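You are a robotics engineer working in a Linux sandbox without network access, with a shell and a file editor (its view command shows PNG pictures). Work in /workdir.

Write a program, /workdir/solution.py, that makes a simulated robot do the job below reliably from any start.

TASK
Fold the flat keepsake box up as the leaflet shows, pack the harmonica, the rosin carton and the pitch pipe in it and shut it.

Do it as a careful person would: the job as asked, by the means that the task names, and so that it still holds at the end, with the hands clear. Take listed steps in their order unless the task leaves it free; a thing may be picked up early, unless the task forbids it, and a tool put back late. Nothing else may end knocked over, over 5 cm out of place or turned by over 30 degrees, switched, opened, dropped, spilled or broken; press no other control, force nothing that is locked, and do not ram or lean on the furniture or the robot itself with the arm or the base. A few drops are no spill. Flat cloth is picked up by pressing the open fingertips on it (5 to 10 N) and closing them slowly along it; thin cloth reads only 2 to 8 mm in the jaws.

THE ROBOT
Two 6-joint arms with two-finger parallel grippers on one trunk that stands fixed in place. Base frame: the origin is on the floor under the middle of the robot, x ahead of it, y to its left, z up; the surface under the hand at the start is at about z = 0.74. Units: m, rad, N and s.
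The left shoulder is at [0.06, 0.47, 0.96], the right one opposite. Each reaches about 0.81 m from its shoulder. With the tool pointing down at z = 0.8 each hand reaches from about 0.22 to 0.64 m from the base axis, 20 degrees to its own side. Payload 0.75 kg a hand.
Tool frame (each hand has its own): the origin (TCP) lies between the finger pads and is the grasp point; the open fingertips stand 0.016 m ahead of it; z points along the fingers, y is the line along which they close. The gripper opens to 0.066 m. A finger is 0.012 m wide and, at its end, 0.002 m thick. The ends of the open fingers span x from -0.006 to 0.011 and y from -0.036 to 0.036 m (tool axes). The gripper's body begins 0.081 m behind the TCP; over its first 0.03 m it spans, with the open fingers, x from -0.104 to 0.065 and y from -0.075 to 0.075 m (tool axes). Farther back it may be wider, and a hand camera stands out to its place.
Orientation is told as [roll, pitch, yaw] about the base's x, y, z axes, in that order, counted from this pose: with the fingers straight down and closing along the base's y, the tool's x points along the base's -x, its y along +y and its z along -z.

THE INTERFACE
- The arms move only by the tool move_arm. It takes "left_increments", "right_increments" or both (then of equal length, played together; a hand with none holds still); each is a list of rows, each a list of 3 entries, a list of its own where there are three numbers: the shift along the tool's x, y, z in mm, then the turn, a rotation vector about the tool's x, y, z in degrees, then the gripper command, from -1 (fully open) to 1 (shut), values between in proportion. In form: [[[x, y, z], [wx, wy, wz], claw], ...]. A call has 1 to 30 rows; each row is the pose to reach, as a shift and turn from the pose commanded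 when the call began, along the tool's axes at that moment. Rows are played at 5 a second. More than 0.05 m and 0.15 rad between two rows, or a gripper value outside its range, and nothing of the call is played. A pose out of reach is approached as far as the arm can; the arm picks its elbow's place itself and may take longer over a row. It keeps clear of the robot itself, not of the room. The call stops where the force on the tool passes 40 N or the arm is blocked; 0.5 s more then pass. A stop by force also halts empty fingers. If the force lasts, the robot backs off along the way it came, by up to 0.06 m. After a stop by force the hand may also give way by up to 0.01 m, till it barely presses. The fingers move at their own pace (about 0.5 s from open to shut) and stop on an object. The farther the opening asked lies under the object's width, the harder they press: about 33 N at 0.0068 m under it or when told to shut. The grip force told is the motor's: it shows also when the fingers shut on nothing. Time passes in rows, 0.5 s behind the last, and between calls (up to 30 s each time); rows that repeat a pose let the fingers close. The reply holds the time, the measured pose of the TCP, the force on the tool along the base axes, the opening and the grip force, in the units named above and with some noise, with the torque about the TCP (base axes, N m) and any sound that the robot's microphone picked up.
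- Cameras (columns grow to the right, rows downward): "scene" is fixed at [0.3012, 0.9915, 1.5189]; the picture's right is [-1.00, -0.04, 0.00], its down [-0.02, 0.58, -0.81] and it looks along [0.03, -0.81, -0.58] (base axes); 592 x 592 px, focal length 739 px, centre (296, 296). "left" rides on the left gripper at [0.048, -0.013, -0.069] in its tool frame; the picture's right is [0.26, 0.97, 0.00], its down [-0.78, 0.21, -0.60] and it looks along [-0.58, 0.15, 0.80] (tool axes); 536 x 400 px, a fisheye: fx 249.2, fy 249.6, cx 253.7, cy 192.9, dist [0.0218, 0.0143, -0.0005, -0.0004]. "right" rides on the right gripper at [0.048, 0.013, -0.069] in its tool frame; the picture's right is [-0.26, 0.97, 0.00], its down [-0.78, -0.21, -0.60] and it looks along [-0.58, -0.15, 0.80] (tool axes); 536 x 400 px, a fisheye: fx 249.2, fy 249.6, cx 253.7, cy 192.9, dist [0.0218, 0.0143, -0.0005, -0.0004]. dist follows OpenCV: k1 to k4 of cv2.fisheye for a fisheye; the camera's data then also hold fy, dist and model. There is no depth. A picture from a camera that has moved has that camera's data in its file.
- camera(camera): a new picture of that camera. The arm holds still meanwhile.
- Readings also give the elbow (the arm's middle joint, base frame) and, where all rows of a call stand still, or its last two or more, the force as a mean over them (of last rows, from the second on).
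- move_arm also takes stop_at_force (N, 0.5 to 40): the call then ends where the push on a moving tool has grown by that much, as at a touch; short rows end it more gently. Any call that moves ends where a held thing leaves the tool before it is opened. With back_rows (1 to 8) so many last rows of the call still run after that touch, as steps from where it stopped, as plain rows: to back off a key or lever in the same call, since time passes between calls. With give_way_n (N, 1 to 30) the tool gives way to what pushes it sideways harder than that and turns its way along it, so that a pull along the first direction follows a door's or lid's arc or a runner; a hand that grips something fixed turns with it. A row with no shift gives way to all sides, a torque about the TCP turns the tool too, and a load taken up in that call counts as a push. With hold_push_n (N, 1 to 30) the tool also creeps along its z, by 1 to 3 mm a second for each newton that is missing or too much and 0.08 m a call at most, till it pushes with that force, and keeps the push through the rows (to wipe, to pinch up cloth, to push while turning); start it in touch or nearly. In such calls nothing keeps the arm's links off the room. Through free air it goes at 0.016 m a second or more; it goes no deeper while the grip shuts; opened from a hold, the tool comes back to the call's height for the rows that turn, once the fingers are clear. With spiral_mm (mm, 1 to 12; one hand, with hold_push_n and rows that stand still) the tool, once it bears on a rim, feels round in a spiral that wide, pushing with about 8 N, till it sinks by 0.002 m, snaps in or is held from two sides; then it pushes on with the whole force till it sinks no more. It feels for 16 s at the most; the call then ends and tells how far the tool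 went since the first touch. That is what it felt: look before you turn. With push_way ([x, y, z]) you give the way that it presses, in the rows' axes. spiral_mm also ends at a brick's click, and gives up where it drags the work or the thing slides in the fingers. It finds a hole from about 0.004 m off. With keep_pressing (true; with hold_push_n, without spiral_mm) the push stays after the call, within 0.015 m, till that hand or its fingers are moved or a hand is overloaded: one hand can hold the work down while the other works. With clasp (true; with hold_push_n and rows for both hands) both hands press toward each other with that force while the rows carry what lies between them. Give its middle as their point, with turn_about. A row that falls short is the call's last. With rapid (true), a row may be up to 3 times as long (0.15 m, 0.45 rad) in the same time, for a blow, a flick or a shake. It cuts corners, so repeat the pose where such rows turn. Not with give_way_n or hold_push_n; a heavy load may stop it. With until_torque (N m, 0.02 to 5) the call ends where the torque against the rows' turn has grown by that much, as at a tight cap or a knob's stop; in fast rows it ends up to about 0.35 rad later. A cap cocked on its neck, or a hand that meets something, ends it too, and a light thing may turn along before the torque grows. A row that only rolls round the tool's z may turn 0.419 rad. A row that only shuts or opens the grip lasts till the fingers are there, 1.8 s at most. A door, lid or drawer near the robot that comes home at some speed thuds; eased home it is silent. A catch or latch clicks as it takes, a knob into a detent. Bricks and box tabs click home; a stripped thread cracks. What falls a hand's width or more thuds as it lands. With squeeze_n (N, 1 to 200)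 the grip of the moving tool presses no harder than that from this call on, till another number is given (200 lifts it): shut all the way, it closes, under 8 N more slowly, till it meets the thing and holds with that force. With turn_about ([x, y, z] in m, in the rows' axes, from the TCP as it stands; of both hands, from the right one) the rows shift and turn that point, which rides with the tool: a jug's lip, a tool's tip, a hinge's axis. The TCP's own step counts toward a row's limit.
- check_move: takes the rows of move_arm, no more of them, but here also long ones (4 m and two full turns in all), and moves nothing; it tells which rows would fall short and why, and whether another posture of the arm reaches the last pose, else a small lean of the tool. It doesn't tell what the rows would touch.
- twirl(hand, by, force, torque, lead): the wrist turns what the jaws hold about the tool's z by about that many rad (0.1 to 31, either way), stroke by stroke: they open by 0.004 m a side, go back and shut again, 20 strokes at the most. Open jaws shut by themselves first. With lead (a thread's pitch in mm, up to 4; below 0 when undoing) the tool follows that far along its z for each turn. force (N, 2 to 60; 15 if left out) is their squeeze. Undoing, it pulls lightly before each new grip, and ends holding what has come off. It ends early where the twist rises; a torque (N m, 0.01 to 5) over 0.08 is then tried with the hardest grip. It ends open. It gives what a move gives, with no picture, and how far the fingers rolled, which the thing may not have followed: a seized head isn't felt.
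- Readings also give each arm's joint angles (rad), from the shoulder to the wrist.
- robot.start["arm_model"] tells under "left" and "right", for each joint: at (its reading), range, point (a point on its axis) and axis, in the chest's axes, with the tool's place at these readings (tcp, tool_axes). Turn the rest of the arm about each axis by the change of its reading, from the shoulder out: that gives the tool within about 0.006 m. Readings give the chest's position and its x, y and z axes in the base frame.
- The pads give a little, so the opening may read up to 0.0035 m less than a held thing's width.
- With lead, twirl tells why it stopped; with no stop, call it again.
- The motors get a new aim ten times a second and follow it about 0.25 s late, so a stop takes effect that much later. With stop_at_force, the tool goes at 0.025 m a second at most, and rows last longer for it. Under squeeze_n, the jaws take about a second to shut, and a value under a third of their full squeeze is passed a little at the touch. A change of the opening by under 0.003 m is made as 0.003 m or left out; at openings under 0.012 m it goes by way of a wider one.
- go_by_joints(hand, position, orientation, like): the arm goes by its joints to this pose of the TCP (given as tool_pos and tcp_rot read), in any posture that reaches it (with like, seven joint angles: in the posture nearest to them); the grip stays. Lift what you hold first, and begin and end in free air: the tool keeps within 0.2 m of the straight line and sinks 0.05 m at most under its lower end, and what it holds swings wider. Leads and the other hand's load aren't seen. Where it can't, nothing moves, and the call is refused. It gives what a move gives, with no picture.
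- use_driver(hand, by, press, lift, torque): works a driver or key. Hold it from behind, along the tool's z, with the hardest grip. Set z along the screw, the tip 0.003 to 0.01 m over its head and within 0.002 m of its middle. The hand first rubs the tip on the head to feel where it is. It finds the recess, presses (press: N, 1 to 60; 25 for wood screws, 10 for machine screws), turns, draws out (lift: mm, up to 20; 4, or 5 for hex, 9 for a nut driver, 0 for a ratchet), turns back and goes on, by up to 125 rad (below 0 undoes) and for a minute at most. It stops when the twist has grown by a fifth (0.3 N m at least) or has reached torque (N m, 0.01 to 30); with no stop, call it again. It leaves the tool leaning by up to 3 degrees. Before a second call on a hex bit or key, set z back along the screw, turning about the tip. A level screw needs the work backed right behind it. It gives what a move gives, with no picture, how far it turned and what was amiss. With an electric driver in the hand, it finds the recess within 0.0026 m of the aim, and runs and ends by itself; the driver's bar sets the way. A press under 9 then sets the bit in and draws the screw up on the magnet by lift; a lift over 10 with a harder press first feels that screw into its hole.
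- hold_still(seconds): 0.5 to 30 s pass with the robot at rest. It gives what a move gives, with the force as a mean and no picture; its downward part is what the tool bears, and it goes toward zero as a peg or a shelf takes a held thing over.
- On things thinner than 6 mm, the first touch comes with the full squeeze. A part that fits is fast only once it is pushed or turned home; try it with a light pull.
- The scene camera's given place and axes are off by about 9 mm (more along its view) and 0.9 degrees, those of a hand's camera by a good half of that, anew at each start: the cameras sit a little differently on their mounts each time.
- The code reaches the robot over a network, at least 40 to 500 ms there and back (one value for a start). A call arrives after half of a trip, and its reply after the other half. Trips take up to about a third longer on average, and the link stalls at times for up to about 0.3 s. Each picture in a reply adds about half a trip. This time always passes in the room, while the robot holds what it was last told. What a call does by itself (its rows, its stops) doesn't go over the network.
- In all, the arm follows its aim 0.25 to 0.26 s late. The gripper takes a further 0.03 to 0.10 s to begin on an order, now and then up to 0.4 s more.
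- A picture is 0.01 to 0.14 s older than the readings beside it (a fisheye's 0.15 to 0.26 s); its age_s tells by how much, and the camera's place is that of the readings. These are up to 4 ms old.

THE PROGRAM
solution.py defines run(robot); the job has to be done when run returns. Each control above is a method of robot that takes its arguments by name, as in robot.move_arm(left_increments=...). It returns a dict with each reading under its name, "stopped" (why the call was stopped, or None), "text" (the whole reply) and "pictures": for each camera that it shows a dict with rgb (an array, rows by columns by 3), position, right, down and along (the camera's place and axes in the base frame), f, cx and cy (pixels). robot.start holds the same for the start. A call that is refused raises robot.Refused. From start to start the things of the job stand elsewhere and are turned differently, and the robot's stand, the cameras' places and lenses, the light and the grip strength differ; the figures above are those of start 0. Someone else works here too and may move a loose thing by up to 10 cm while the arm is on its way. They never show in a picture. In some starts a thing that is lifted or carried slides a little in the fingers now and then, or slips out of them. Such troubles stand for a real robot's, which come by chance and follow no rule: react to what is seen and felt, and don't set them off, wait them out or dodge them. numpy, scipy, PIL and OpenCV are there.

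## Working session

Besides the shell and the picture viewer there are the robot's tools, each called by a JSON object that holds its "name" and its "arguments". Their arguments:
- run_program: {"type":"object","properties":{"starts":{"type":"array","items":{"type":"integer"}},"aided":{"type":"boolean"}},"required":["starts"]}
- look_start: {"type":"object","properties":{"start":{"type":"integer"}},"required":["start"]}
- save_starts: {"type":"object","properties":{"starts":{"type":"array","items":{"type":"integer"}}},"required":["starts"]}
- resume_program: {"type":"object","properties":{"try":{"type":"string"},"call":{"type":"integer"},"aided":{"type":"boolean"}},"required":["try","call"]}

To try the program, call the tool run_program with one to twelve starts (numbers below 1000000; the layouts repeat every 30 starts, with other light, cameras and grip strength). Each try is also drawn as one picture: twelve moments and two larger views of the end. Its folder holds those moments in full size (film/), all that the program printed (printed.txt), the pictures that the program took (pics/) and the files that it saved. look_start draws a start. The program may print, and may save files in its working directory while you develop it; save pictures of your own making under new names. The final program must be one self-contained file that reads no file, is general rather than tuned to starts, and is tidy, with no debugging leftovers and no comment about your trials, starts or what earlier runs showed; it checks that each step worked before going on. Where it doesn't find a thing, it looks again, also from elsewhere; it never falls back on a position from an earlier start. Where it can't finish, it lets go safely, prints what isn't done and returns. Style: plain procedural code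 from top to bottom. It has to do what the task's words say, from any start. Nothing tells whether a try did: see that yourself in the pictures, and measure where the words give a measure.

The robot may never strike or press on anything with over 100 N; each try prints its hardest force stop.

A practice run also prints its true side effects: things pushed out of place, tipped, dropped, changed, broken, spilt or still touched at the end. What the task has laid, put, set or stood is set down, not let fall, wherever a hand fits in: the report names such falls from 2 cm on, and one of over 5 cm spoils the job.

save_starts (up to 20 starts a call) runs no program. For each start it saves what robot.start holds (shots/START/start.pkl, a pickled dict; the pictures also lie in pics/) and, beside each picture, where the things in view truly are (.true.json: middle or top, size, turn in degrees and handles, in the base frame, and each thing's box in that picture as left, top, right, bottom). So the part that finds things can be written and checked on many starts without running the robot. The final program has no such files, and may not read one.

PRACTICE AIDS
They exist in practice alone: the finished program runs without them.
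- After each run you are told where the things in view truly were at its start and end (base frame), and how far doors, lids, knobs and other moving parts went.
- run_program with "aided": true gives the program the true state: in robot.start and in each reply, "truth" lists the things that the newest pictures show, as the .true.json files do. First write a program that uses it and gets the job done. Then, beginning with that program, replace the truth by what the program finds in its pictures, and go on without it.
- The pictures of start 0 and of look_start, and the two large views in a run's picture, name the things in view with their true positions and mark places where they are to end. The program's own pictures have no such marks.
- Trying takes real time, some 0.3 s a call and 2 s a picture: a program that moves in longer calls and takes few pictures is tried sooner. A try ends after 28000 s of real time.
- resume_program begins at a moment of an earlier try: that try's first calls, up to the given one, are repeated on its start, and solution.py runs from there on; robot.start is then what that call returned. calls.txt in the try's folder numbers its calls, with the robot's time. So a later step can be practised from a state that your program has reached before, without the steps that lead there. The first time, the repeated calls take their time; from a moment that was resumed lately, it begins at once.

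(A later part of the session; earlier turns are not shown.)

```bash
cd /workdir; cat src/4look.py src/5move.py
```

```text
# ---------------------------------------------------------------- looking at the box

def box_top():
    return placed(BOX['pose'], BOX['folds'], RIM_PLACE, RIM_PANEL)[:, 2].max() - TABLE


def over(hand, point, R, opening=None, tip=TIP):
    """Travel to a pose, high enough to pass over the box as it stands."""
    travel(hand, point, R, opening, tip, max(box_top() + 0.03, 0.06))


def look(hand, eyes, target, doubts=None, height=0.33):
    """Measure the box's pose and the folds in doubt from eyes (u, v); look from elsewhere if that fails."""
    for du, dv, dz, turn in ((0, 0, 0, 12), (0.03, -0.03, 0.04, 24), (-0.03, 0.04, 0.06, 45), (0.02, 0.02, -0.04, 45)):
        views = []
        for u, v in eyes:
            point_camera(hand, at(u + du, v + dv, height + dz), at(*target, 0), box_axes()[1], clear=box_top() + 0.035)
            views.append(take_view(hand))
        fit = read_box(views, doubts or {}, turn)
        moved = norm(fit['pose'][:2] - BOX['pose'][:2])
        noted(fit, doubts)
        if fit['share'] > 0.6 and fit['error'][:2].max() < 0.003:
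            BOX.update(pose=fit['pose'], folds=fit['folds'])
            if moved < 0.05:
                return
        elif fit['share'] > 0.4:
            BOX['pose'] = fit['pose']
    raise RuntimeError('the box was lost from sight')


def look_over(hand, doubts=None):
    look(hand, [(0, -0.03)], (0, -0.04), doubts)


def look_at_fold(hand, name, doubt, others=None):
    """Look at a panel from inside and outside its hinge, which between them show any angle."""
    _, hinge, out, outline = PANELS[name]
    out, middle = np.array(out), np.mean(outline, 0)
    middle = middle + out * (out @ (hinge - middle))
    eyes = sorted([middle - 0.17 * out, middle + 0.08 * out], key=lambda eye: norm(at(*eye, 0) - where(hand)))
    look(hand, eyes, 0.6 * middle - [0, 0.02], dict(others or {}, **{name: doubt}))
    return BOX['folds'][name]


# ---------------------------------------------------------------- looking for the things to pack

THINGS = {      # length, width, grip in N, place (u, v) in the box
    'harmonica': (0.1, 0.027, 20, (0.036, 0)),
    'rosin carton': (0.052, 0.034, 8, (-0.025, -0.045)),
    'pitch pipe': (0.054, 0.054, 15, (-0.022, 0.025))}
THICK = 0.018
SEEN = {}       # per thing: its middle and the direction of its length


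def thing_votes(view, name):
    """+1 where a pixel has that thing's colour, -1 where it has not, 0 where the fingers are."""
    free = ARM[view['hand']]['free']
    red, green, blue = np.moveaxis(np.log(view['rgb'] + 8), 2, 0)
    bare = table_map(view, card_votes(view), (0.25, -0.1), (0.55, 0.35), 0.005) < -0.9
    redder, yellower, lighter = [tint - np.median(table_map(view, tint, (0.25, -0.1), (0.55, 0.35), 0.005)[bare])
                                 for tint in (red - green, green - blue, green)]
    margin = {'harmonica': np.min([lighter - 0.25, 3 * (0.09 - yellower), -2 * (redder + 0.06)], 0),
              'rosin carton': yellower - redder - 0.38,
              'pitch pipe': redder - 0.28}[name]
    lettering = np.ones((9, 9) if name == 'pitch pipe' else (3, 3))
    return cv2.morphologyEx(np.float32(np.clip(margin * 8, -1, 1)), cv2.MORPH_CLOSE, lettering) * free


def match_thing(views, name, low, high, cell):
    """How well, where and how turned a thing's shape best matches its colour in that part of the table."""
    length, breadth = THINGS[name][:2]
    height = THICK * (0.7 if name == 'rosin carton' else 1)
    votes = sum(table_map(view, thing_votes(view, name), low, high, cell, height) for view in views)
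    votes /= np.maximum(sum(table_map(view, ARM[view['hand']]['free'], low, high, cell, height) for view in views), 1)
    half = int((length / 2 + 0.02) / cell)
    grid = np.dstack(np.mgrid[-half:half + 1, -half:half + 1]) * cell
    best = (-np.inf, None, None)
    for turn in range(0, 180, 3) if length > breadth else [0]:
        axes = rot(UP, turn)
        outside = (abs(grid @ axes[:2, :2]) - [length / 2, breadth / 2]).max(2)
        if length == breadth:
            outside = np.linalg.norm(grid, axis=2) - length / 2
        core = np.clip(0.2 - outside / 0.004, 0, 1)
        ring = np.clip((0.013 - outside) / 0.004, 0, 1) - core
        scores = cv2.filter2D(votes, -1, np.float32(core / core.sum() - ring / ring.sum()) / 2)
        if scores.max() > best[0]:
            place = low + np.array(np.unravel_index(scores.argmax(), scores.shape)) * cell
            best = scores.max(), np.r_[place, TABLE], axes[:, 0]
    return best


def survey_things(names, height=0.37):
    """Look over the table on the left and note where each thing most likely lies."""
    views = []
    for eye, target, across in (((0.3, 0.2), (0.33, 0.19), EY), ((0.42, 0.22), (0.55, 0.19), EY),
                                ((0.4, 0.36), (0.45, 0.25), EX), ((0.4, 0.2), (0.45, 0.08), EX),
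                                ((0.3, 0.1), (0.34, 0), EY)):
        point_camera('left', np.r_[eye, TABLE + height], np.r_[target, TABLE], across, (1,), box_top() + 0.035)
        views.append(take_view('left'))
    for name in names:
        score, *SEEN[name] = match_thing(views, name, np.array([0.18, -0.2]), np.array([0.76, 0.5]), 0.003)
        note('survey', name, score, SEEN[name][0])


def find_thing(name):
    """Look at a thing from right above where it was, and over the whole table if it is not there."""
    for height in (0, 0.37, 0.3, 0.42):
        if height:
            survey_things([name], height)
        for _ in range(2):
            middle = SEEN[name][0]
            point_camera('left', middle + 0.27 * UP, middle, EY, clear=box_top() + 0.035)
            score, *place = match_thing([take_view('left')], name, middle[:2] - 0.15, middle[:2] + 0.15, 0.0015)
            note('hover', name, score, place[0], TR.get(name, {}).get('centre'))
            if score < 0.55:
                break
            SEEN[name] = place
            if norm(place[0] - middle) < 0.04:
                return
    raise RuntimeError(f'the {name} was not found')


# ---------------------------------------------------------------- moving and holding the box

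SPOTS = {       # where the box has to lie for the arms to reach what a step needs
    'far side': (0.35, -0.17, 0), 'near side': (0.405, -0.24, 0), 'ears': (0.375, -0.26, 0),
    'inner wall': (0.375, -0.26, 0), 'front wall': (0.312, -0.155, 0), 'flap': (0.385, -0.1, 0),
    'near wing': (0.385, -0.1, 0), 'far wing': (0.385, -0.1, -20), 'lid': (0.31, -0.08, 0), 'shut': (0.363, -0.037, 17)}


def first_reachable(hand, ways, what):
    """The first of several ways, each a list of poses, that the hand can follow."""
    for way in ways:
        if reachable(hand, [pose[:2] for pose in way]):
            return way
    raise RuntimeError(f'the {hand} hand cannot reach {what}')


def carried_along(spot, place, closing):
    """Poses of a hand that stays at one place on the box while the box goes to a spot."""
    change = spot - BOX['pose']
    count = int(max(norm(change[:2]) / 0.012, abs(change[2]) / 3, 2)) + 1
    poses = [BOX['pose'] + change * share for share in np.linspace(0, 1, count + 1)]
    return [(np.r_[pose[:2], TABLE] + rot(UP, pose[2]) @ place, down(rot(UP, pose[2]) @ closing)) for pose in poses]


def drag(spot):
    """Slide the flat box by pressing on it with the open fingertips."""
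    hand = 'right'
    way = first_reachable(hand, [carried_along(spot, [u, v, CARD], EY) for u in (0, 0.06, -0.06, 0.11)
                                 for v in (-0.04, -0.1, -0.16)], 'the flat box')
    point, R = way[0]
    over(hand, point + 0.04 * UP, R, OPEN)
    arrive(hand, point + 0.012 * UP)
    go(hand, point, step=0.004)
    press(hand, 16)
    push = 5.5 * unit(way[-1][0] - point + 1e-6) - 16 * UP
    play({hand: [row(point, R, OPEN, push) for point, R in way]})
    lift(hand, 0.05)


def shift(spot):
    """Slide the box by its raised far side."""
    hand = 'right'
    u = 0.093 + 0.03 * cos(BOX['folds']['far side'])
    way = first_reachable(hand, [carried_along(spot, [side * u, v, 0.032], -EX) for side in SIDES
                                 for v in (-0.01, -0.03, -0.05) if BOX['folds'][SIDES[side] + ' side'] > 70], 'the box')
    point, R = way[0]
    over(hand, point + 0.045 * UP, R, 0.045)
    arrive(hand, point, step=0.012)
    stay(hand, 0, 5, squeeze_n=12)
    arrive(hand, *way[-1], step=0.012)
    stay(hand, 0.03, 3)
    lift(hand, 0.05)


def bring_box(step, slack=0.012):
    """Move the box to the spot for a step, unless it lies within that slack of it."""
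    spot = np.array(SPOTS[step])
    for _ in range(6):
        off = BOX['pose'] - spot
        if norm(off[:2]) < slack and abs(off[2]) < slack * 300:
            return
        if BOX['folds']['far side'] > 70:
            shift(spot)
        else:
            drag(spot)
        BOX['pose'] = spot
        look_over('right')
        slack += 0.001
    raise RuntimeError('the box could not be moved into place')


def pin(hand, point, R, newtons):
    """Hold the box down with the shut fingertips."""
    arm = ARM[hand]
    over(hand, point + 0.04 * UP, R, 0)
    arrive(hand, point + 0.012 * UP)
    go(hand, point + 0.001 * UP, step=0.004)
    press(hand, 12)
    arm['press'], rows = 16, [arm['aim'] + (0, ZERO, TIP)] * 2
    for _ in range(5):
        if bear(hand, rows, newtons):
            break


def withdraw(*hands):
    for hand in hands:
        lift(hand, 0.02)
        park(hand, box_top() + 0.035)
```

```bash
cd /workdir; cat src/6fold.py
```

```text
# ---------------------------------------------------------------- raising a panel that lies on the table

CREASES = {     # point on the hinge, outer finger, length, steepest lean, resting angle wanted, first bend
    'far side': ((0.0915, -0.02), -1, 0.0515, 50, 82, 150),
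    'near side': ((-0.0915, -0.02), 1, 0.0515, 50, 82, 150),
    'inner wall': ((0, 0.151), 1, 0.0526, 47, 16, 62),
    'flap': ((0, -0.33), -1, 0.042, 50, 80, 160),
    'near wing': ((-0.087, -0.235), 1, 0.0425, 50, 54, 110),
    'far wing': ((0.087, -0.235), -1, 0.0425, 44, 54, 110)}


def stroke(name, bend):
    """Press one fingertip down behind a hinge and fold the panel up to that angle with the other."""
    hand, arm, rest = 'right', ARM['right'], max(BOX['folds'][name], 0)
    place, side, length, steepest = CREASES[name][:4]
    hinge, out = at(*place, CARD), np.array(PANELS[name][2]) @ box_axes()
    behind = min(0.046, length - 0.003, OPEN - length * cos(rest) - CARD * sin(rest) - 0.006)
    inner, outer, foot = finger(-side, OPEN), finger(side, OPEN), hinge - out * behind

    def leaning(lean):
        return rot(np.cross(out, UP), lean) @ down(side * out)

    def pivot(lean, opening, asked=None, push=ZERO, back=0):
        point = foot - out * back + UP * 0.002 * sin(max(lean, 0))
        return row(point, leaning(lean), opening if asked is None else asked, push, finger(-side, opening))

    def narrowest(lean):
        return behind * cos(lean) + CARD + length * cos(min(92 if lean >= steepest else 86, bend - lean))

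    arm.update(press=22, overloaded=False)
    over(hand, foot + 0.06 * UP, leaning(0), OPEN, inner)
    if rest < 14:       # feel for the table, then keep the outer fingertip just over it
        beside = foot + out * OPEN - CARD * UP
        arrive(hand, beside + 0.012 * UP, leaning(-6), tip=outer)
        go(hand, beside, step=0.004, tip=outer)
        play({hand: [row(beside, leaning(-6), OPEN, -UP * newtons, outer) for newtons in (6, 12, 18, 24)]})
        table, lean = where(hand, outer)[2], -2.2
        foot[2] = table + CARD
        for _ in range(12):
            firm = bear(hand, [pivot(lean, OPEN)] * 2)
            gap = (where(hand, outer)[2] - table) * 1000
            if firm and 0.25 < gap < 0.9:
                break
            lean += 0.4 if gap <= 0.25 else (0.55 - gap) / 1.15
    else:
        lean = 0
        go(hand, foot + 0.008 * UP, step=0.008, tip=inner, free=True)
        go(hand, foot, step=0.004, tip=inner)
        press(hand, 16)
        for _ in range(5):
            if bear(hand, [pivot(lean, OPEN)] * 2):
                break
    foot[2] = where(hand, inner)[2]
    upright, closed, slipped = lean, 0.006, False
    for _ in range(40):     # close on the panel's edge, then lean over with it
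        opening = width(hand)
        tight = opening < narrowest(lean) + 0.002 or (closed < 0.0007 and opening < 0.0655)
        slipped = rest < 20 and lean > upright and closed > 0.005
        if slipped or arm['overloaded'] or (tight and lean >= steepest):
            break
        leans = np.linspace(lean, min(steepest, lean + 6), 4)[1:] if tight or lean > upright else [lean] * 2
        lean = leans[-1]
        asked = max(opening - 0.008, narrowest(lean))
        bear(hand, [pivot(each, max(asked, opening - closed), asked) for each in leans], squeeze_n=11 if rest < 25 else 15)
        closed = max(opening - width(hand), 0)
    opening, back, reached = width(hand), 0, 0
    last = (behind * sin(180 - bend) + CARD) / sin(180 - bend + lean)
    for _ in range(8 if behind > 0.03 else 0):      # draw the panel over, since it springs back
        if arm['overloaded'] or reached > bend - 1:
            break
        openings = np.linspace(opening, max(last, opening - 0.005), 3)
        bear(hand, [pivot(lean, each, push=-5 * out, back=back) for each in openings], squeeze_n=30)
        opening, tip = openings[-1], where(hand, finger(side, width(hand)))
        across, up = (tip - hinge) @ out, tip[2] - foot[2]
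        reached = np.degrees(np.arctan2(up, across) + np.arcsin(min(CARD / np.hypot(across, up), 1)))
        if opening <= last:
            back, last = back + 0.001, last - 0.003
    opening = width(hand)
    note('stroke', name, 'rest %.0f behind %.0f lean %.0f w %.0f reached %.0f/%.0f' % (rest, behind * 1000, lean, opening * 1000, reached, bend), 'SLIP' * bool(slipped), 'OVER' * arm['overloaded'], 'true', TR.get(name, {}).get('now'))
    foot, arm['press'] = where(hand, finger(-side, opening)) - UP * 0.002 * sin(lean), 20
    bear(hand, [pivot(lean + (min(lean, 12) - lean) * share, min(OPEN, opening + 0.004 + (OPEN - opening) * share))
                for share in np.linspace(0, 1, 12)[1:]])
    lift(hand, 0.06)
    return reached


def crease(name):
    """Stroke a panel until it rests at the angle wanted."""
    wanted, bend = CREASES[name][4:]
    ears = {ear: 6 for ear in PANELS if PANELS[ear][0] == name and 'ear' in ear}
    slack = 0.012
    for _ in range(16):
        if BOX['folds'][name] >= wanted:
            return
        bring_box(name, slack)
        reached = stroke(name, bend)
        BOX['folds'][name] = min(BOX['folds'][name] + 15, wanted)
        rest = look_at_fold('right', name, 25, ears)
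        if reached > bend - 8:
            bend = min(bend + max(wanted + 3 - rest, 0) / 0.7, 172)
        slack = 0.02
    raise RuntimeError(f'the {name} does not stay folded')


# ---------------------------------------------------------------- the ears

def ear_frame(su, sv, height):
    """An ear's hinge at that height, the way out of the box across it and the way out along it."""
    U, V = box_axes()
    tilt = 0.04 * cos(BOX['folds'][SIDES[su] + ' side'])
    return at(su * (0.0915 + tilt), sv * 0.0932, height), su * U, sv * V, tilt


def fold_ear(su, sv, bend):
    """Take an ear from above and turn it in about its upright hinge, farther than it has to stay."""
    hand, name = 'right', f'{SIDES[su]} {ENDS[sv]} ear'
    hinge, U, V, tilt = ear_frame(su, sv, 0.031)

    def pose(angle, sign):
        along = V * cos(angle) - U * sin(angle)
        return hinge + 0.038 * along - U * tilt * min(1, angle / 60), down(sign * np.cross(UP, along)), None

    angles = np.r_[np.linspace(BOX['folds'][name], bend, 24), np.linspace(bend, 88, 9)]
    way = first_reachable(hand, [[pose(angle, sign) for angle in angles] for sign in (1, -1)], f'the {name}')
    over(hand, way[0][0] + 0.04 * UP, way[0][1], 0.04)
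    arrive(hand, way[0][0], step=0.012)
    stay(hand, 0, 4, squeeze_n=30)
    note('ear', name, 'w %.1f' % (width(hand) * 1000))
    if width(hand) > 0.0008:
        play({hand: path(hand, way[:24])})
        note('   bent', TR.get(name, {}).get('now'), (where(hand) - way[23][0]) * 1000)
        play({hand: path(hand, way[24:])})
        BOX['folds'][name] = 0.52 * bend
    lift(hand, 0.045, 0.02)


def crimp_ear(su):
    """Pinch a back ear flat against its side, so that it rests square."""
    hand, name = 'right', f'{SIDES[su]} back ear'
    hinge, U, V, _ = ear_frame(su, -1, 0.028)

    def pose(angle, sign):
        slant = min(42, (180 - angle) / 2)
        closing = U * cos(slant) - V * sin(slant)
        tip = hinge + 0.036 * (V * cos(angle) - U * sin(angle)) + 0.002 * (V * sin(angle) + U * cos(angle))
        opening = np.clip(((hinge - tip) @ U + 0.002 + 0.016 * sin(slant)) / cos(slant), 0.003, OPEN)
        return tip + closing * opening / 2, down(sign * closing), opening

    angles = np.linspace(BOX['folds'][name] - 18, 180, 18)
    way = first_reachable(hand, [[pose(angle, sign) for angle in angles] for sign in (1, -1)], f'the {name}')
    over(hand, way[0][0] + 0.04 * UP, *way[0][1:])
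    arrive(hand, way[0][0], step=0.012)
    play({hand: path(hand, way)}, squeeze_n=30)
    stay(hand, 0, 3)
    note('crimp', name, 'w %.1f' % (width(hand) * 1000), TR.get(name, {}).get('now'))
    play({hand: path(hand, way[::-2])})
    lift(hand, 0.045)
    BOX['folds'][name] = 95


def fold_ears():
    ears = {f'{SIDES[su]} {ENDS[sv]} ear': (su, sv) for su, sv in ((1, -1), (-1, -1), (-1, 1), (1, 1))}
    for turn in range(4):
        loose = [name for name in ears if BOX['folds'][name] < (66 if 'front' in name else 87 - 2 * turn)]
        if not loose:
            return
        bring_box('ears')
        withdraw('right')
        pin('left', at(0, 0.19, CARD), rot(-EX - 0.176 * EY, 40) @ FINGERS_DOWN, 16)
        for name in loose:
            if BOX['folds'][name] < 66:
                fold_ear(*ears[name], 152 + 4 * turn)
            if 'back' in name and BOX['folds'][name] >= 66:
                crimp_ear(ears[name][0])
        withdraw('right', 'left')
        for su in SIDES:
            look('right', [(-0.08 * su, 0)], (0.09 * su, 0), {name: 35 for name in ears if ears[name][0] == su})
    raise RuntimeError('the ears do not stay folded in')


# ---------------------------------------------------------------- the double front wall

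def heading(angle):
    return np.array([cos(angle), sin(angle)])


def roll_wall():
    """Raise the front wall by its inner wall, roll that down inside, and end gripping both."""
    hand, V = 'left', box_axes()[1]
    hinge, folds = at(-0.01, 0.0967, CARD / 2), BOX['folds']

    def rolled(wall, fold, aside=0):
        slope = wall + fold
        edge = 0.051 * heading(wall) + 0.0067 * heading(wall + 0.3 * fold) + 0.0492 * heading(slope)
        v, z = edge - 0.012 * heading(max(slope, 75)) + CARD * heading(max(slope, 75) - 90)
        lean = np.clip((262 - slope) * 0.55, -3, 40)
        R = rot(np.cross(UP, V), lean) @ rot(V, -min(22, (40 - lean) * 0.7)) @ down(V)
        opening = np.clip((CARD - v) / cos(lean), 0.008, OPEN) if wall >= 88 else np.clip((slope - 70) * 0.0007, 0, 0.05)
        push = 3 * (UP * cos(slope) - V * sin(slope)) - UP * np.clip((fold - 110) * 0.4, 0, 9)
        return row(hinge + V * (v + aside) + UP * z, R, opening, push, finger(-1, opening))

    wall, fold = max(folds['front wall'], 0), folds['wall top'] + folds['inner wall']
    p, R, opening = rolled(wall, fold, 0.015)[:3]
    over(hand, p + R @ TIP + 0.04 * UP + 0.01 * V, R, opening)
    arrive(hand, p + R @ TIP, step=0.01)
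    bias = ARM[hand]['bias']
    way = [(wall + 14 * share, fold + 27 * share) for share in np.linspace(0, 1, 5)]
    way += [(angle, fold + 27) for angle in np.linspace(min(wall + 20, 90), 90, 14)]
    way += [(90, angle) for angle in np.arange(fold + 33, 180, 6)] + [(90, 180)]
    for first in range(0, len(way), 3):
        rows = [rolled(*angles) for angles in way[first:first + 3]]
        play({hand: rows}, way[first][1] < 100, squeeze_n=200)
        note('   roll', np.round(way[first:first + 3][-1]), [TR.get(n, {}).get('now') for n in ('front wall', 'wall top', 'inner wall')], (true_pose(hand)[0] - ARM[hand]['aim'][0]) * 1000, 'w %.1f' % (width(hand) * 1000))
    play({hand: [rows[-1][:2] + (0,) + rows[-1][3:]] * 4})
    ARM[hand]['bias'] = bias
    note('rolled w %.1f' % (width(hand) * 1000), [TR.get(n, {}).get('now') for n in ('front wall', 'wall top', 'inner wall')], rot(UP, -BOX['pose'][2]) @ (where(hand) - at(0, 0, 0)) * 1000)
    return 0.005 < width(hand) < 0.013


def seat_tabs():
    """Press on the top of the double wall, which the left hand holds shut, till the tabs are in their slots."""
    U, V = box_axes()
    point, R = at(0.06, 0.0927, 0.056), rot(U, 18) @ rot(V, 22) @ down(U)
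    travel('right', point + 0.03 * U - 0.09 * V + 0.04 * UP, R, 0)
    arrive('right', point + 0.012 * UP)
    go('right', point, step=0.004)
    stay('left', 0.014, 2, -9 * UP)
    stay('left', 0, 4, -9 * UP, squeeze_n=7)
    for newtons in range(8, 45, 6):
        if not stay('right', 0, 3, -newtons * UP) or force('right')[2] > 31 or norm(force('right')) > 34:
            break
        note('   seat', newtons, force('right'), rot(UP, -BOX['pose'][2]) @ (where('right') - at(0, 0, 0)) * 1000, [TR.get(n, {}).get('now') for n in ('front wall', 'wall top', 'inner wall')])
    note('   seat', newtons, force('right'), rot(UP, -BOX['pose'][2]) @ (where('right') - at(0, 0, 0)) * 1000, [TR.get(n, {}).get('now') for n in ('front wall', 'wall top', 'inner wall')])
    stay('left', 0.05, 3)
    note('   open', force('right'), rot(UP, -BOX['pose'][2]) @ (where('right') - at(0, 0, 0)) * 1000, [TR.get(n, {}).get('now') for n in ('front wall', 'wall top', 'inner wall')])
    lift('right', 0.008)
    go('right', where('right') + 0.02 * U - 0.06 * V + 0.02 * UP)


def close_front():
    folds = BOX['folds']
    if folds['front wall'] < 25:
        crease('inner wall')
    for _ in range(5):
        if BOX['folds']['front wall'] > 83:
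            return
        bring_box('front wall')
        U, V = box_axes()
        pin('right', at(0, -0.03, CARD), rot(U, 30) @ down(-U), 22)
        held = roll_wall()
        lift('right', 0.008)
        go('right', at(0, -0.08, 0.12))
        if held:
            seat_tabs()
        lift('left', 0.045, 0.05)
        go('left', at(0, 0.2, 0.13))
        withdraw('left')
        BOX['folds'].update({'front wall': 75, 'wall top': 90, 'inner wall': 90, 'far front ear': 90, 'near front ear': 90})
        if look_at_fold('right', 'front wall', 30) <= 83:
            BOX['folds'].update({'wall top': 38, 'inner wall': 70})
            look('right', [(0.18, 0.08), (-0.12, 0.08)], (0, 0.06), {'front wall': 8, 'inner wall': 35}, 0.24)
    raise RuntimeError('the tabs of the inner wall do not stay in their slots')
```

```bash
cd /workdir; cat src/7pack.py src/8shut.py; cat dev/tail.py dev/x2.py dev/mk.sh dev/off.py
```

```text
# ---------------------------------------------------------------- picking and placing

def grasps(name, middle, along, goal, closing):
    """Pairs of tool axes to take a thing and to set it down with, the best first."""
    length, breadth = THINGS[name][:2]
    toward = unit((ARM['left']['shoulder'] - middle) * [1, 1, 0])
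    others = [SEEN[other][0] + SEEN[other][1] * share * (THINGS[other][0] - THINGS[other][1])
              for other in SEEN if other != name for share in (-0.5, 0, 0.5)]
    options = []
    for turn in range(0, 360, 180 if length > breadth else 30):
        across = rot(UP, turn) @ np.cross(UP, along)
        room = min([norm(middle + side * across * 0.04 - other) for side in SIDES for other in others] + [0.05])
        for lean in (16, 24, 8, 30):
            for sign in (-1, 1):
                cost = abs(lean - 17) - 20 * np.cross(UP, across) @ toward - 1500 * room + sign
                options.append((cost, rot(across, -lean) @ down(sign * across), rot(closing, -lean) @ down(sign * closing)))
    for _, start, end in sorted(options, key=lambda option: option[0]):
        if all(reachable('left', [(point + z * UP, R) for z in (0, 0.04)]) for point, R in ((middle, start), (goal, end))):
            return start, end
    return None


def draw_nearer(name):
    """Slide a thing that lies too far off toward the shoulder, with the fingertips on its top."""
    hand, (middle, along) = 'left', SEEN[name]
    toward = unit((ARM[hand]['shoulder'] - middle) * [1, 1, 0])
    sideways, top = np.cross(UP, toward), middle + THICK * UP - 0.003 * toward
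    way = first_reachable(hand, [[(top + toward * distance + z * UP, rot(sideways, lean) @ down(sign * sideways))
                                  for distance, z in ((0, 0.015), (0, 0), (0.13, 0))]
                                 for lean in range(24, 49, 6) for sign in (-1, 1)], f'the {name}')
    over(hand, *way[0], 0)
    stay(hand, free=True)
    go(hand, top, step=0.004)
    press(hand, 9)
    play({hand: path(hand, [way[-1] + (0,)], 0.008, push=3 * toward - 9 * UP)})
    note('drawn', force(hand), (where(hand) - way[-1][0]) * 1000)
    lift(hand, 0.05)
    SEEN[name] = [middle + 0.11 * toward, along]


def holds(name):
    return abs(width('left') - THINGS[name][1] + 0.001) < 0.005


def carry(name, goal, closing):
    """Take a thing and set it down at the goal, the fingers closing that way; False if that failed."""
    hand, arm = 'left', ARM['left']
    _, breadth, grip, _ = THINGS[name]
    find_thing(name)
    axes = grasps(name, *SEEN[name], goal, closing)
    if not axes:
        draw_nearer(name)
        return False
    middle = SEEN[name][0]
    over(hand, middle + 0.06 * UP, axes[0], OPEN)
    score, closer, _ = match_thing([take_view(hand)], name, middle[:2] - 0.09, middle[:2] + 0.09, 0.001)
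    note('closer', name, score, (closer - middle) * 1000)
    if score < 0.35 or norm(closer - middle) > 0.02:
        return False
    if score > 0.6:
        middle = closer
    arrive(hand, middle + 0.028 * UP, opening=min(breadth + 0.02, OPEN))
    go(hand, middle + 0.005 * UP, step=0.008)
    stay(hand, 0, 6, squeeze_n=grip)
    note('grip', name, 'w %.1f' % (width(hand) * 1000))
    arm['carrying'] = holds(name)
    if arm['carrying']:
        travel(hand, goal + 0.075 * UP, axes[1], clear=0.08)
        arm['carrying'] = holds(name) and stay(hand, free=True) and go(hand, goal + 0.017 * UP, step=0.012, free=True)
    done = arm['carrying'] and holds(name)
    arm['carrying'] = False
    if done:
        go(hand, goal + 0.005 * UP, step=0.004)
        SEEN[name] = [np.r_[goal[:2], TABLE], np.cross(UP, closing)]
    note('carried', name, done, 'w %.1f' % (width(hand) * 1000))
    stay(hand, min(breadth + 0.01, OPEN), 3)
    lift(hand, 0.08)
    return done


def in_the_way(name):
    middle, along = SEEN[name]
    length, breadth = THINGS[name][:2]
    ends = [middle + along * side * (length - breadth) / 2 for side in SIDES]
    return any(end[0] - breadth / 2 < 0.5 and end[1] - breadth / 2 < 0.095 for end in ends)


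def make_room():
    """Put aside the things that lie where the box has to go."""
    survey_things(THINGS)
    for name in THINGS:
        for _ in range(5):
            if not in_the_way(name):
                break
            places = [np.array([x, y, TABLE]) for x in np.arange(0.3, 0.5, 0.02) for y in np.arange(0.19, 0.31, 0.02)]
            goal = max(places, key=lambda place: min([norm(place - SEEN[other][0]) for other in THINGS if other != name] + [0.13]))
            carry(name, goal, EX)
        else:
            raise RuntimeError(f'the {name} could not be put aside')
    park('left')
    look_over('right')


def is_packed(name):
    u, v = box_axes() @ (SEEN[name][0] - at(0, 0, 0))
    return max(abs(u), abs(v)) < 0.08


def pack():
    for name, (_, _, _, place) in THINGS.items():
        for _ in range(7):
            if is_packed(name):
                break
            carry(name, at(*place, CARD), box_axes()[0])
        else:
            raise RuntimeError(f'the {name} could not be packed')


# ---------------------------------------------------------------- the lid

def on_lid(u, swing, along, off):
    """A point along the lid from its hinge and off its outer face, the lid swung up that far from flat."""
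    v, z = 0.051 * heading(180 - min(swing, 90)) + along * heading(180 - swing) + off * heading(270 - swing)
    return at(u, v - 0.0965, z + CARD / 2)


def lid_swing():
    return BOX['folds']['back wall'] + BOX['folds']['lid']


def look_at_lid(hand, doubt, wings=3):
    doubts = {'back wall': doubt, 'lid': doubt, 'flap': 5, 'far wing': wings, 'near wing': wings}
    look(hand, [(-0.12, -0.05), (0.12, 0.02)], (0, -0.07), doubts, max(0.33, box_top() + 0.16))


def start_lid():
    """Lift the lid by a wing, so that it rests high enough for a hand to get under it."""
    hand = 'right'
    for turn in range(4):
        if lid_swing() > 15:
            return
        bring_box('lid')
        withdraw('right')
        U = box_axes()[0]
        pin('left', at(-0.03, -0.02, CARD), rot(U, -25) @ down(U), 22)
        u = 0.087 + 0.028 * cos(BOX['folds']['far wing'])
        way = [(on_lid(u, swing, 0.065, -0.02), rot(U, -0.4 * swing) @ down(-U), None)
               for swing in np.r_[np.linspace(max(lid_swing(), 0), 94 + 4 * turn, 19), np.linspace(94, 55, 7)]]
        over(hand, way[0][0] + 0.05 * UP, way[0][1], 0.035)
        arrive(hand, way[0][0], step=0.012)
        stay(hand, 0, 4, squeeze_n=20)
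        note('wing w %.1f' % (width(hand) * 1000))
        play({hand: path(hand, way)})
        stay(hand, 0.03, 3)
        go(hand, way[-1][0] + rot(U, -45) @ UP * 0.05)
        BOX['folds'].update({'back wall': 18, 'lid': 2})
        withdraw('right', 'left')
        look_at_lid(hand, 10)
    raise RuntimeError('the lid does not stay off the table')


def pushing(swing, along=0.14, off=0.004, u=0, twist=0, opening=0):
    """A pose of the right hand with one fingertip on the lid's outer face."""
    U, V = box_axes()
    R = rot(UP * sin(swing) - V * cos(swing), -twist) @ rot(U, np.clip(160 - swing, 15, min(70, 36 + swing))) @ down(U)
    return on_lid(u, swing, along, off) - R[:, 1] * opening / 2, R, opening


def push_lid_up():
    """With the left hand on the front wall, push back wall and lid up until the lid leans over the box."""
    hand, swing, U = 'right', lid_swing(), box_axes()[0]
    withdraw('right')
    pin('left', at(0, 0.093, 0.056), rot(U, -45) @ down(U), 14)
    travel(hand, *pushing(swing, 0.22, 0.04), clear=box_top() + 0.05)
    arrive(hand, *pushing(swing, off=0.03))
    for swings in np.array_split(np.linspace(swing, 121, 33), 3):
        play({hand: path(hand, [pushing(each) for each in swings])}, True)
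        note('   push', swings[-1], lidst())


def stand_lid():
    start_lid()
    bring_box('shut', 0.007)
    push_lid_up()
    play({'right': path('right', [pushing(swing) for swing in range(120, 24, -4)] + [pushing(28, 0.22, 0.02)])})
    BOX['folds'].update({'back wall': 37, 'lid': 8})
    park('right', box_top() + 0.05)
    lift('left', 0.04)
    look_at_lid('left', 10)


def together(left, right, squeeze=ZERO):
    """Move both hands through their poses in step, pushing toward each other with that force."""
    rows = dict(left=path('left', left, push=-squeeze), right=path('right', right, push=squeeze))
    count = max(map(len, rows.values()))
    play({hand: [own[((k + 1) * len(own) - 1) // count] for k in range(count)] for hand, own in rows.items()}, True)
    note('   both', lidst(), *[(true_pose(k)[0] - ARM[k]['aim'][0]) * 1000 for k in HANDS])


def enter_wings():
    """Press both wings in and bring the lid down between the hands till they are inside the box."""
    U, V = box_axes()
    slant = U * cos(54) + V * sin(54)

    def far(swing, u):
        return on_lid(u, swing, 0.135, -0.024), rot(np.cross(UP, slant), 54) @ down(np.cross(slant, UP)), 0

    def near(swing, u, off=0.004):
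        return pushing(swing, off=off, u=0.061 - u, twist=22, opening=OPEN)

    push_lid_up()
    play({'right': path('right', [pushing(121, u=-0.056, opening=OPEN), near(121, 0.117)])}, True)
    lift('left', 0.02)
    point, R, _ = far(121, 0.12)
    go('left', point + 0.07 * V + 0.005 * U, R)
    go('left', point, free=True)
    together([far(121, 0.105)], [near(121, 0.105)])
    for u in (0.09, 0.08):
        together([far(121, u)], [near(121, u)], 5 * U)
    for swing in range(128, 153, 8):
        together([far(swing - 4, 0.08), far(swing, 0.08)], [near(swing - 4, 0.08), near(swing, 0.08)], 5 * U)
    together([far(152, 0.105)], [near(152, 0.105)])
    together([far(152, 0.125)], [near(152, 0.105, 0.04)])
    go('left', where('left') + 0.08 * V + 0.03 * UP)
    BOX['folds'].update({'back wall': 91, 'lid': 61, 'far wing': 88, 'near wing': 88})
    park('right', 0.24)


def tuck_flap():
    """Lower the lid, push the flap in behind the front wall, and press the lid home."""
    U, swing = box_axes()[0], min(lid_swing(), 160)
    R = rot(U, -56) @ down(U)
    over('left', at(0, 0.17, 0.09), rot(U, -30) @ down(U), 0)
    arrive('left', at(0, 0.135, 0.08), R)
    over('right', *pushing(swing, off=0.03))
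    stay('right', free=True)
    together([(at(0, 0.118, 0.073), R, 0)], [pushing(each) for each in np.linspace(swing + 2, 163.5, 4)])
    go('left', at(0, 0.079, 0.073), step=0.008)
    note('   tucked', lidst())
    play({'right': path('right', [pushing(each) for each in (165, 167, 169, 171)])})
    go('left', at(0, 0.13, 0.08))
    note('   away', lidst())
    play({'right': path('right', [pushing(each) for each in (173, 175, 177, 179, 180)])})
    press('right', 10)
    note('   home', lidst(), where('right'), force('right'))
    BOX['folds'].update({'lid': 85})
    withdraw('right', 'left')


def shut():
    for _ in range(5):
        if lid_swing() < 140:
            bring_box('shut', 0.012)
            enter_wings()
            look_at_lid('left', 15, 12)
        else:
            tuck_flap()
            look('right', [(-0.16, 0), (0.16, 0)], (0, 0), {'lid': 10, 'flap': 8}, 0.22)
            if lid_swing() > 175:
                return
    raise RuntimeError('the lid does not stay shut')


# ================================================================ development only
import pickle, time, sys
np.set_printoptions(suppress=True, precision=3, linewidth=220)
LOG = []; TR = {}; T0 = time.time()
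NAMES = {'left': 'far', 'right': 'near'}
def dname(n):
    n = n.replace('flat keepsake box ', '').replace('lid flap', 'flap').replace(' lid wing', ' wing')
    return n.replace('left', 'far').replace('right', 'near')
class Count:
    def __init__(s, robot, n=0): s.r = robot; s.n = n; s.start = robot.start; s.Refused = robot.Refused; s.keep(robot.start)
    def keep(s, r): TR.update({dname(x['name']): x for x in r.get('truth', [])})
    def __getattr__(s, k):
        f = getattr(s.r, k)
        def g(**kw):
            s.n += 1; r = f(**kw); s.keep(r)
            odd = [l[:170] for l in r['text'].split('\n') if l and not re.match('clock|left_|right_|chest|stops so|left joints|right joints|stopped: None', l)] if k != 'camera' else []
            if odd: say('   ODD', s.n, odd, [r.get(h + '_ft_force') for h in HANDS])
            return r
        return g
def say(*a):
    with open('notes.txt', 'a') as f: print(*a, file=f)
def note(*a):
    say('[%d %ds %ds]' % (NOW['robot'].n, NOW['reply']['clock'], time.time() - T0), *['%.3f' % x if isinstance(x, float) else x for x in a])
def true_state():
    b = TR.get('flat keepsake box')
    return b and (np.r_[b['centre'][:2], (b['yaw']) % 360 - 180], {k: round(v['now']) for k, v in TR.items() if abs(v.get('now', 0)) > 0.5})
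_make_view = make_view
def make_view(hand, picture):
    v = _make_view(hand, picture)
    LOG.append(dict(hand=hand, n=NOW['robot'].n, picture=dict(picture, rgb=cv2.imencode('.png', picture['rgb'])[1]), reply={k: x for k, x in NOW['reply'].items() if k != 'pictures'},
                    arm={k: x for k, x in ARM[hand].items() if k != 'free'}, box=pickle.loads(pickle.dumps(BOX)), truth=dict(TR), tag=NOW.get('tag')))
    with open('log.pkl', 'ab') as f: pickle.dump(LOG.pop(), f)
    return v
def ck(name):
    pickle.dump((ARM, BOX, {k: v for k, v in NOW.items() if k != 'robot'}, TR, NOW['robot'].n), open('ck_%s.pkl' % name, 'wb')); note('CHECKPOINT', name)
def resume(robot, run, name):
    a, b, c, t, n = pickle.load(open('/workdir/runs/%s/ck_%s.pkl' % (run, name), 'rb')); ARM.update(a); BOX.update(b); NOW.update(c); TR.update(t); NOW['robot'] = Count(robot, n)
def lidst():
    t = true_state()
    return '' if not t else ' '.join('%s=%d' % (k, t[1].get(k, 0)) for k in ('back wall', 'lid', 'flap', 'far wing', 'near wing')) + ' %s' % t[0]
def noted(fit, doubts):
    t = true_state(); short = lambda k: k.replace(' wall', 'W').replace(' wing', 'Wg').replace(' side', 'S').replace(' front ear', 'FE').replace(' back ear', 'BE').replace('wall ', '')
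    names = [k for k in fit['doubts'] if k in (doubts or {}) or (t and abs(t[1].get(k, 0) - fit['folds'][k]) > 4)]
    note('look %.2f' % fit['share'], fit['pose'], *([(fit['pose'] - t[0]) * [1000, 1000, 1]] if t else []), ' '.join('%s=%.0f~%.1f' % (short(k), fit['folds'][k], fit['doubts'][k]) + ('/%d' % t[1].get(k, 0) if t else '') for k in names))
STAGES = [('calibrate', calibrate), ('room', make_room), ('far', lambda: crease('far side')), ('near', lambda: crease('near side')), ('ears', fold_ears), ('front', close_front),
          ('flap', lambda: crease('flap')), ('nwing', lambda: crease('near wing')), ('fwing', lambda: crease('far wing')), ('stand', stand_lid), ('pack', pack), ('shut', shut)]
def stages(first=0, last=99):
    import traceback
    for name, f in STAGES[first:last]:
        NOW['tag'] = name
        try: f()
        except Exception as e:
            say(traceback.format_exc()); print('FAILED', name, repr(e)[:150]); return
        NOW['seen'] = dict(SEEN); ck(name)
    for h in HANDS: park(h)
    print('DONE', lidst())
def run(robot):
    set_up(Count(robot)); stages()
#!/bin/bash
cd /workdir; cat src/[1-8]*.py dev/tail.py dev/$1.py > solution.py; python3 -m pyflakes solution.py 2>/dev/null | head; python3 -m py_compile solution.py
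import sys,pickle,json,glob,time,os
import numpy as np, cv2
from PIL import Image
np.set_printoptions(suppress=True,precision=2,linewidth=200)
src=''.join(open(f).read() for f in sorted(glob.glob('/workdir/src/[1-8]*.py')))
exec(compile(src,'main','exec'),globals())
class Rob:
    def __init__(s,st): s.start=st
def shot(i):
    st=pickle.load(open(f'/workdir/shots/{i}/start.pkl','rb')); tr={t['name'].replace('flat keepsake box ',''):t for c in ('scene','left','right') for t in json.load(open(f'/workdir/shots/{i}/pics/000_{c}.true.json'))['things']}
    set_up(Rob(st)); return st,tr
def wrap(a): return (a+180)%360-180
def draw(fit,label=''):
    v=fit['view']; im=np.clip(v['rgb'],0,255).astype(np.uint8).copy(); im[ARM[v['hand']]['free']==0]//=2; e=fit['edges']
    P=project(v,placed(fit['pose'],fit['folds'],e['flat'],e['panel']))
    for p,g in zip(P,e['found']): cv2.circle(im,(int(round(p[0])),int(round(p[1]))),1,(0,255,255) if g else (255,0,0),-1)
    im=im[::-1,::-1].copy(); cv2.putText(im,label,(5,15),0,0.55,(0,255,0),2); return im
def sheet(ims,cols,scale=0.7,out='/workdir/v/a.png'):
    ims=[cv2.resize(i,None,fx=scale,fy=scale,interpolation=cv2.INTER_AREA) for i in ims]; ims+=[ims[0]*0]*(-len(ims)%cols)
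    Image.fromarray(np.vstack([np.hstack(ims[i:i+cols]) for i in range(0,len(ims),cols)])).save(out)
def load(run):
    out=[]
    with open(f'/workdir/runs/{run}/log.pkl','rb') as f:
        while True:
            try: out.append(pickle.load(f))
            except EOFError: return out
def viewof(e,cal=None,margin=4):
    h=e['hand']; ARM[h]=dict(e['arm']); NOW['reply']=e['reply']; BOX.clear(); BOX.update(e['box'])
    if cal: ARM[h].update({k:cal[h][k] for k in ('offsets','base','mount','yellows')})
    v=make_view(h,dict(e['picture'],rgb=cv2.imdecode(e['picture']['rgb'],1))); mask_fingers(v,margin); return v
def ckof(run,name): return pickle.load(open(f'/workdir/runs/{run}/ck_{name}.pkl','rb'))
```

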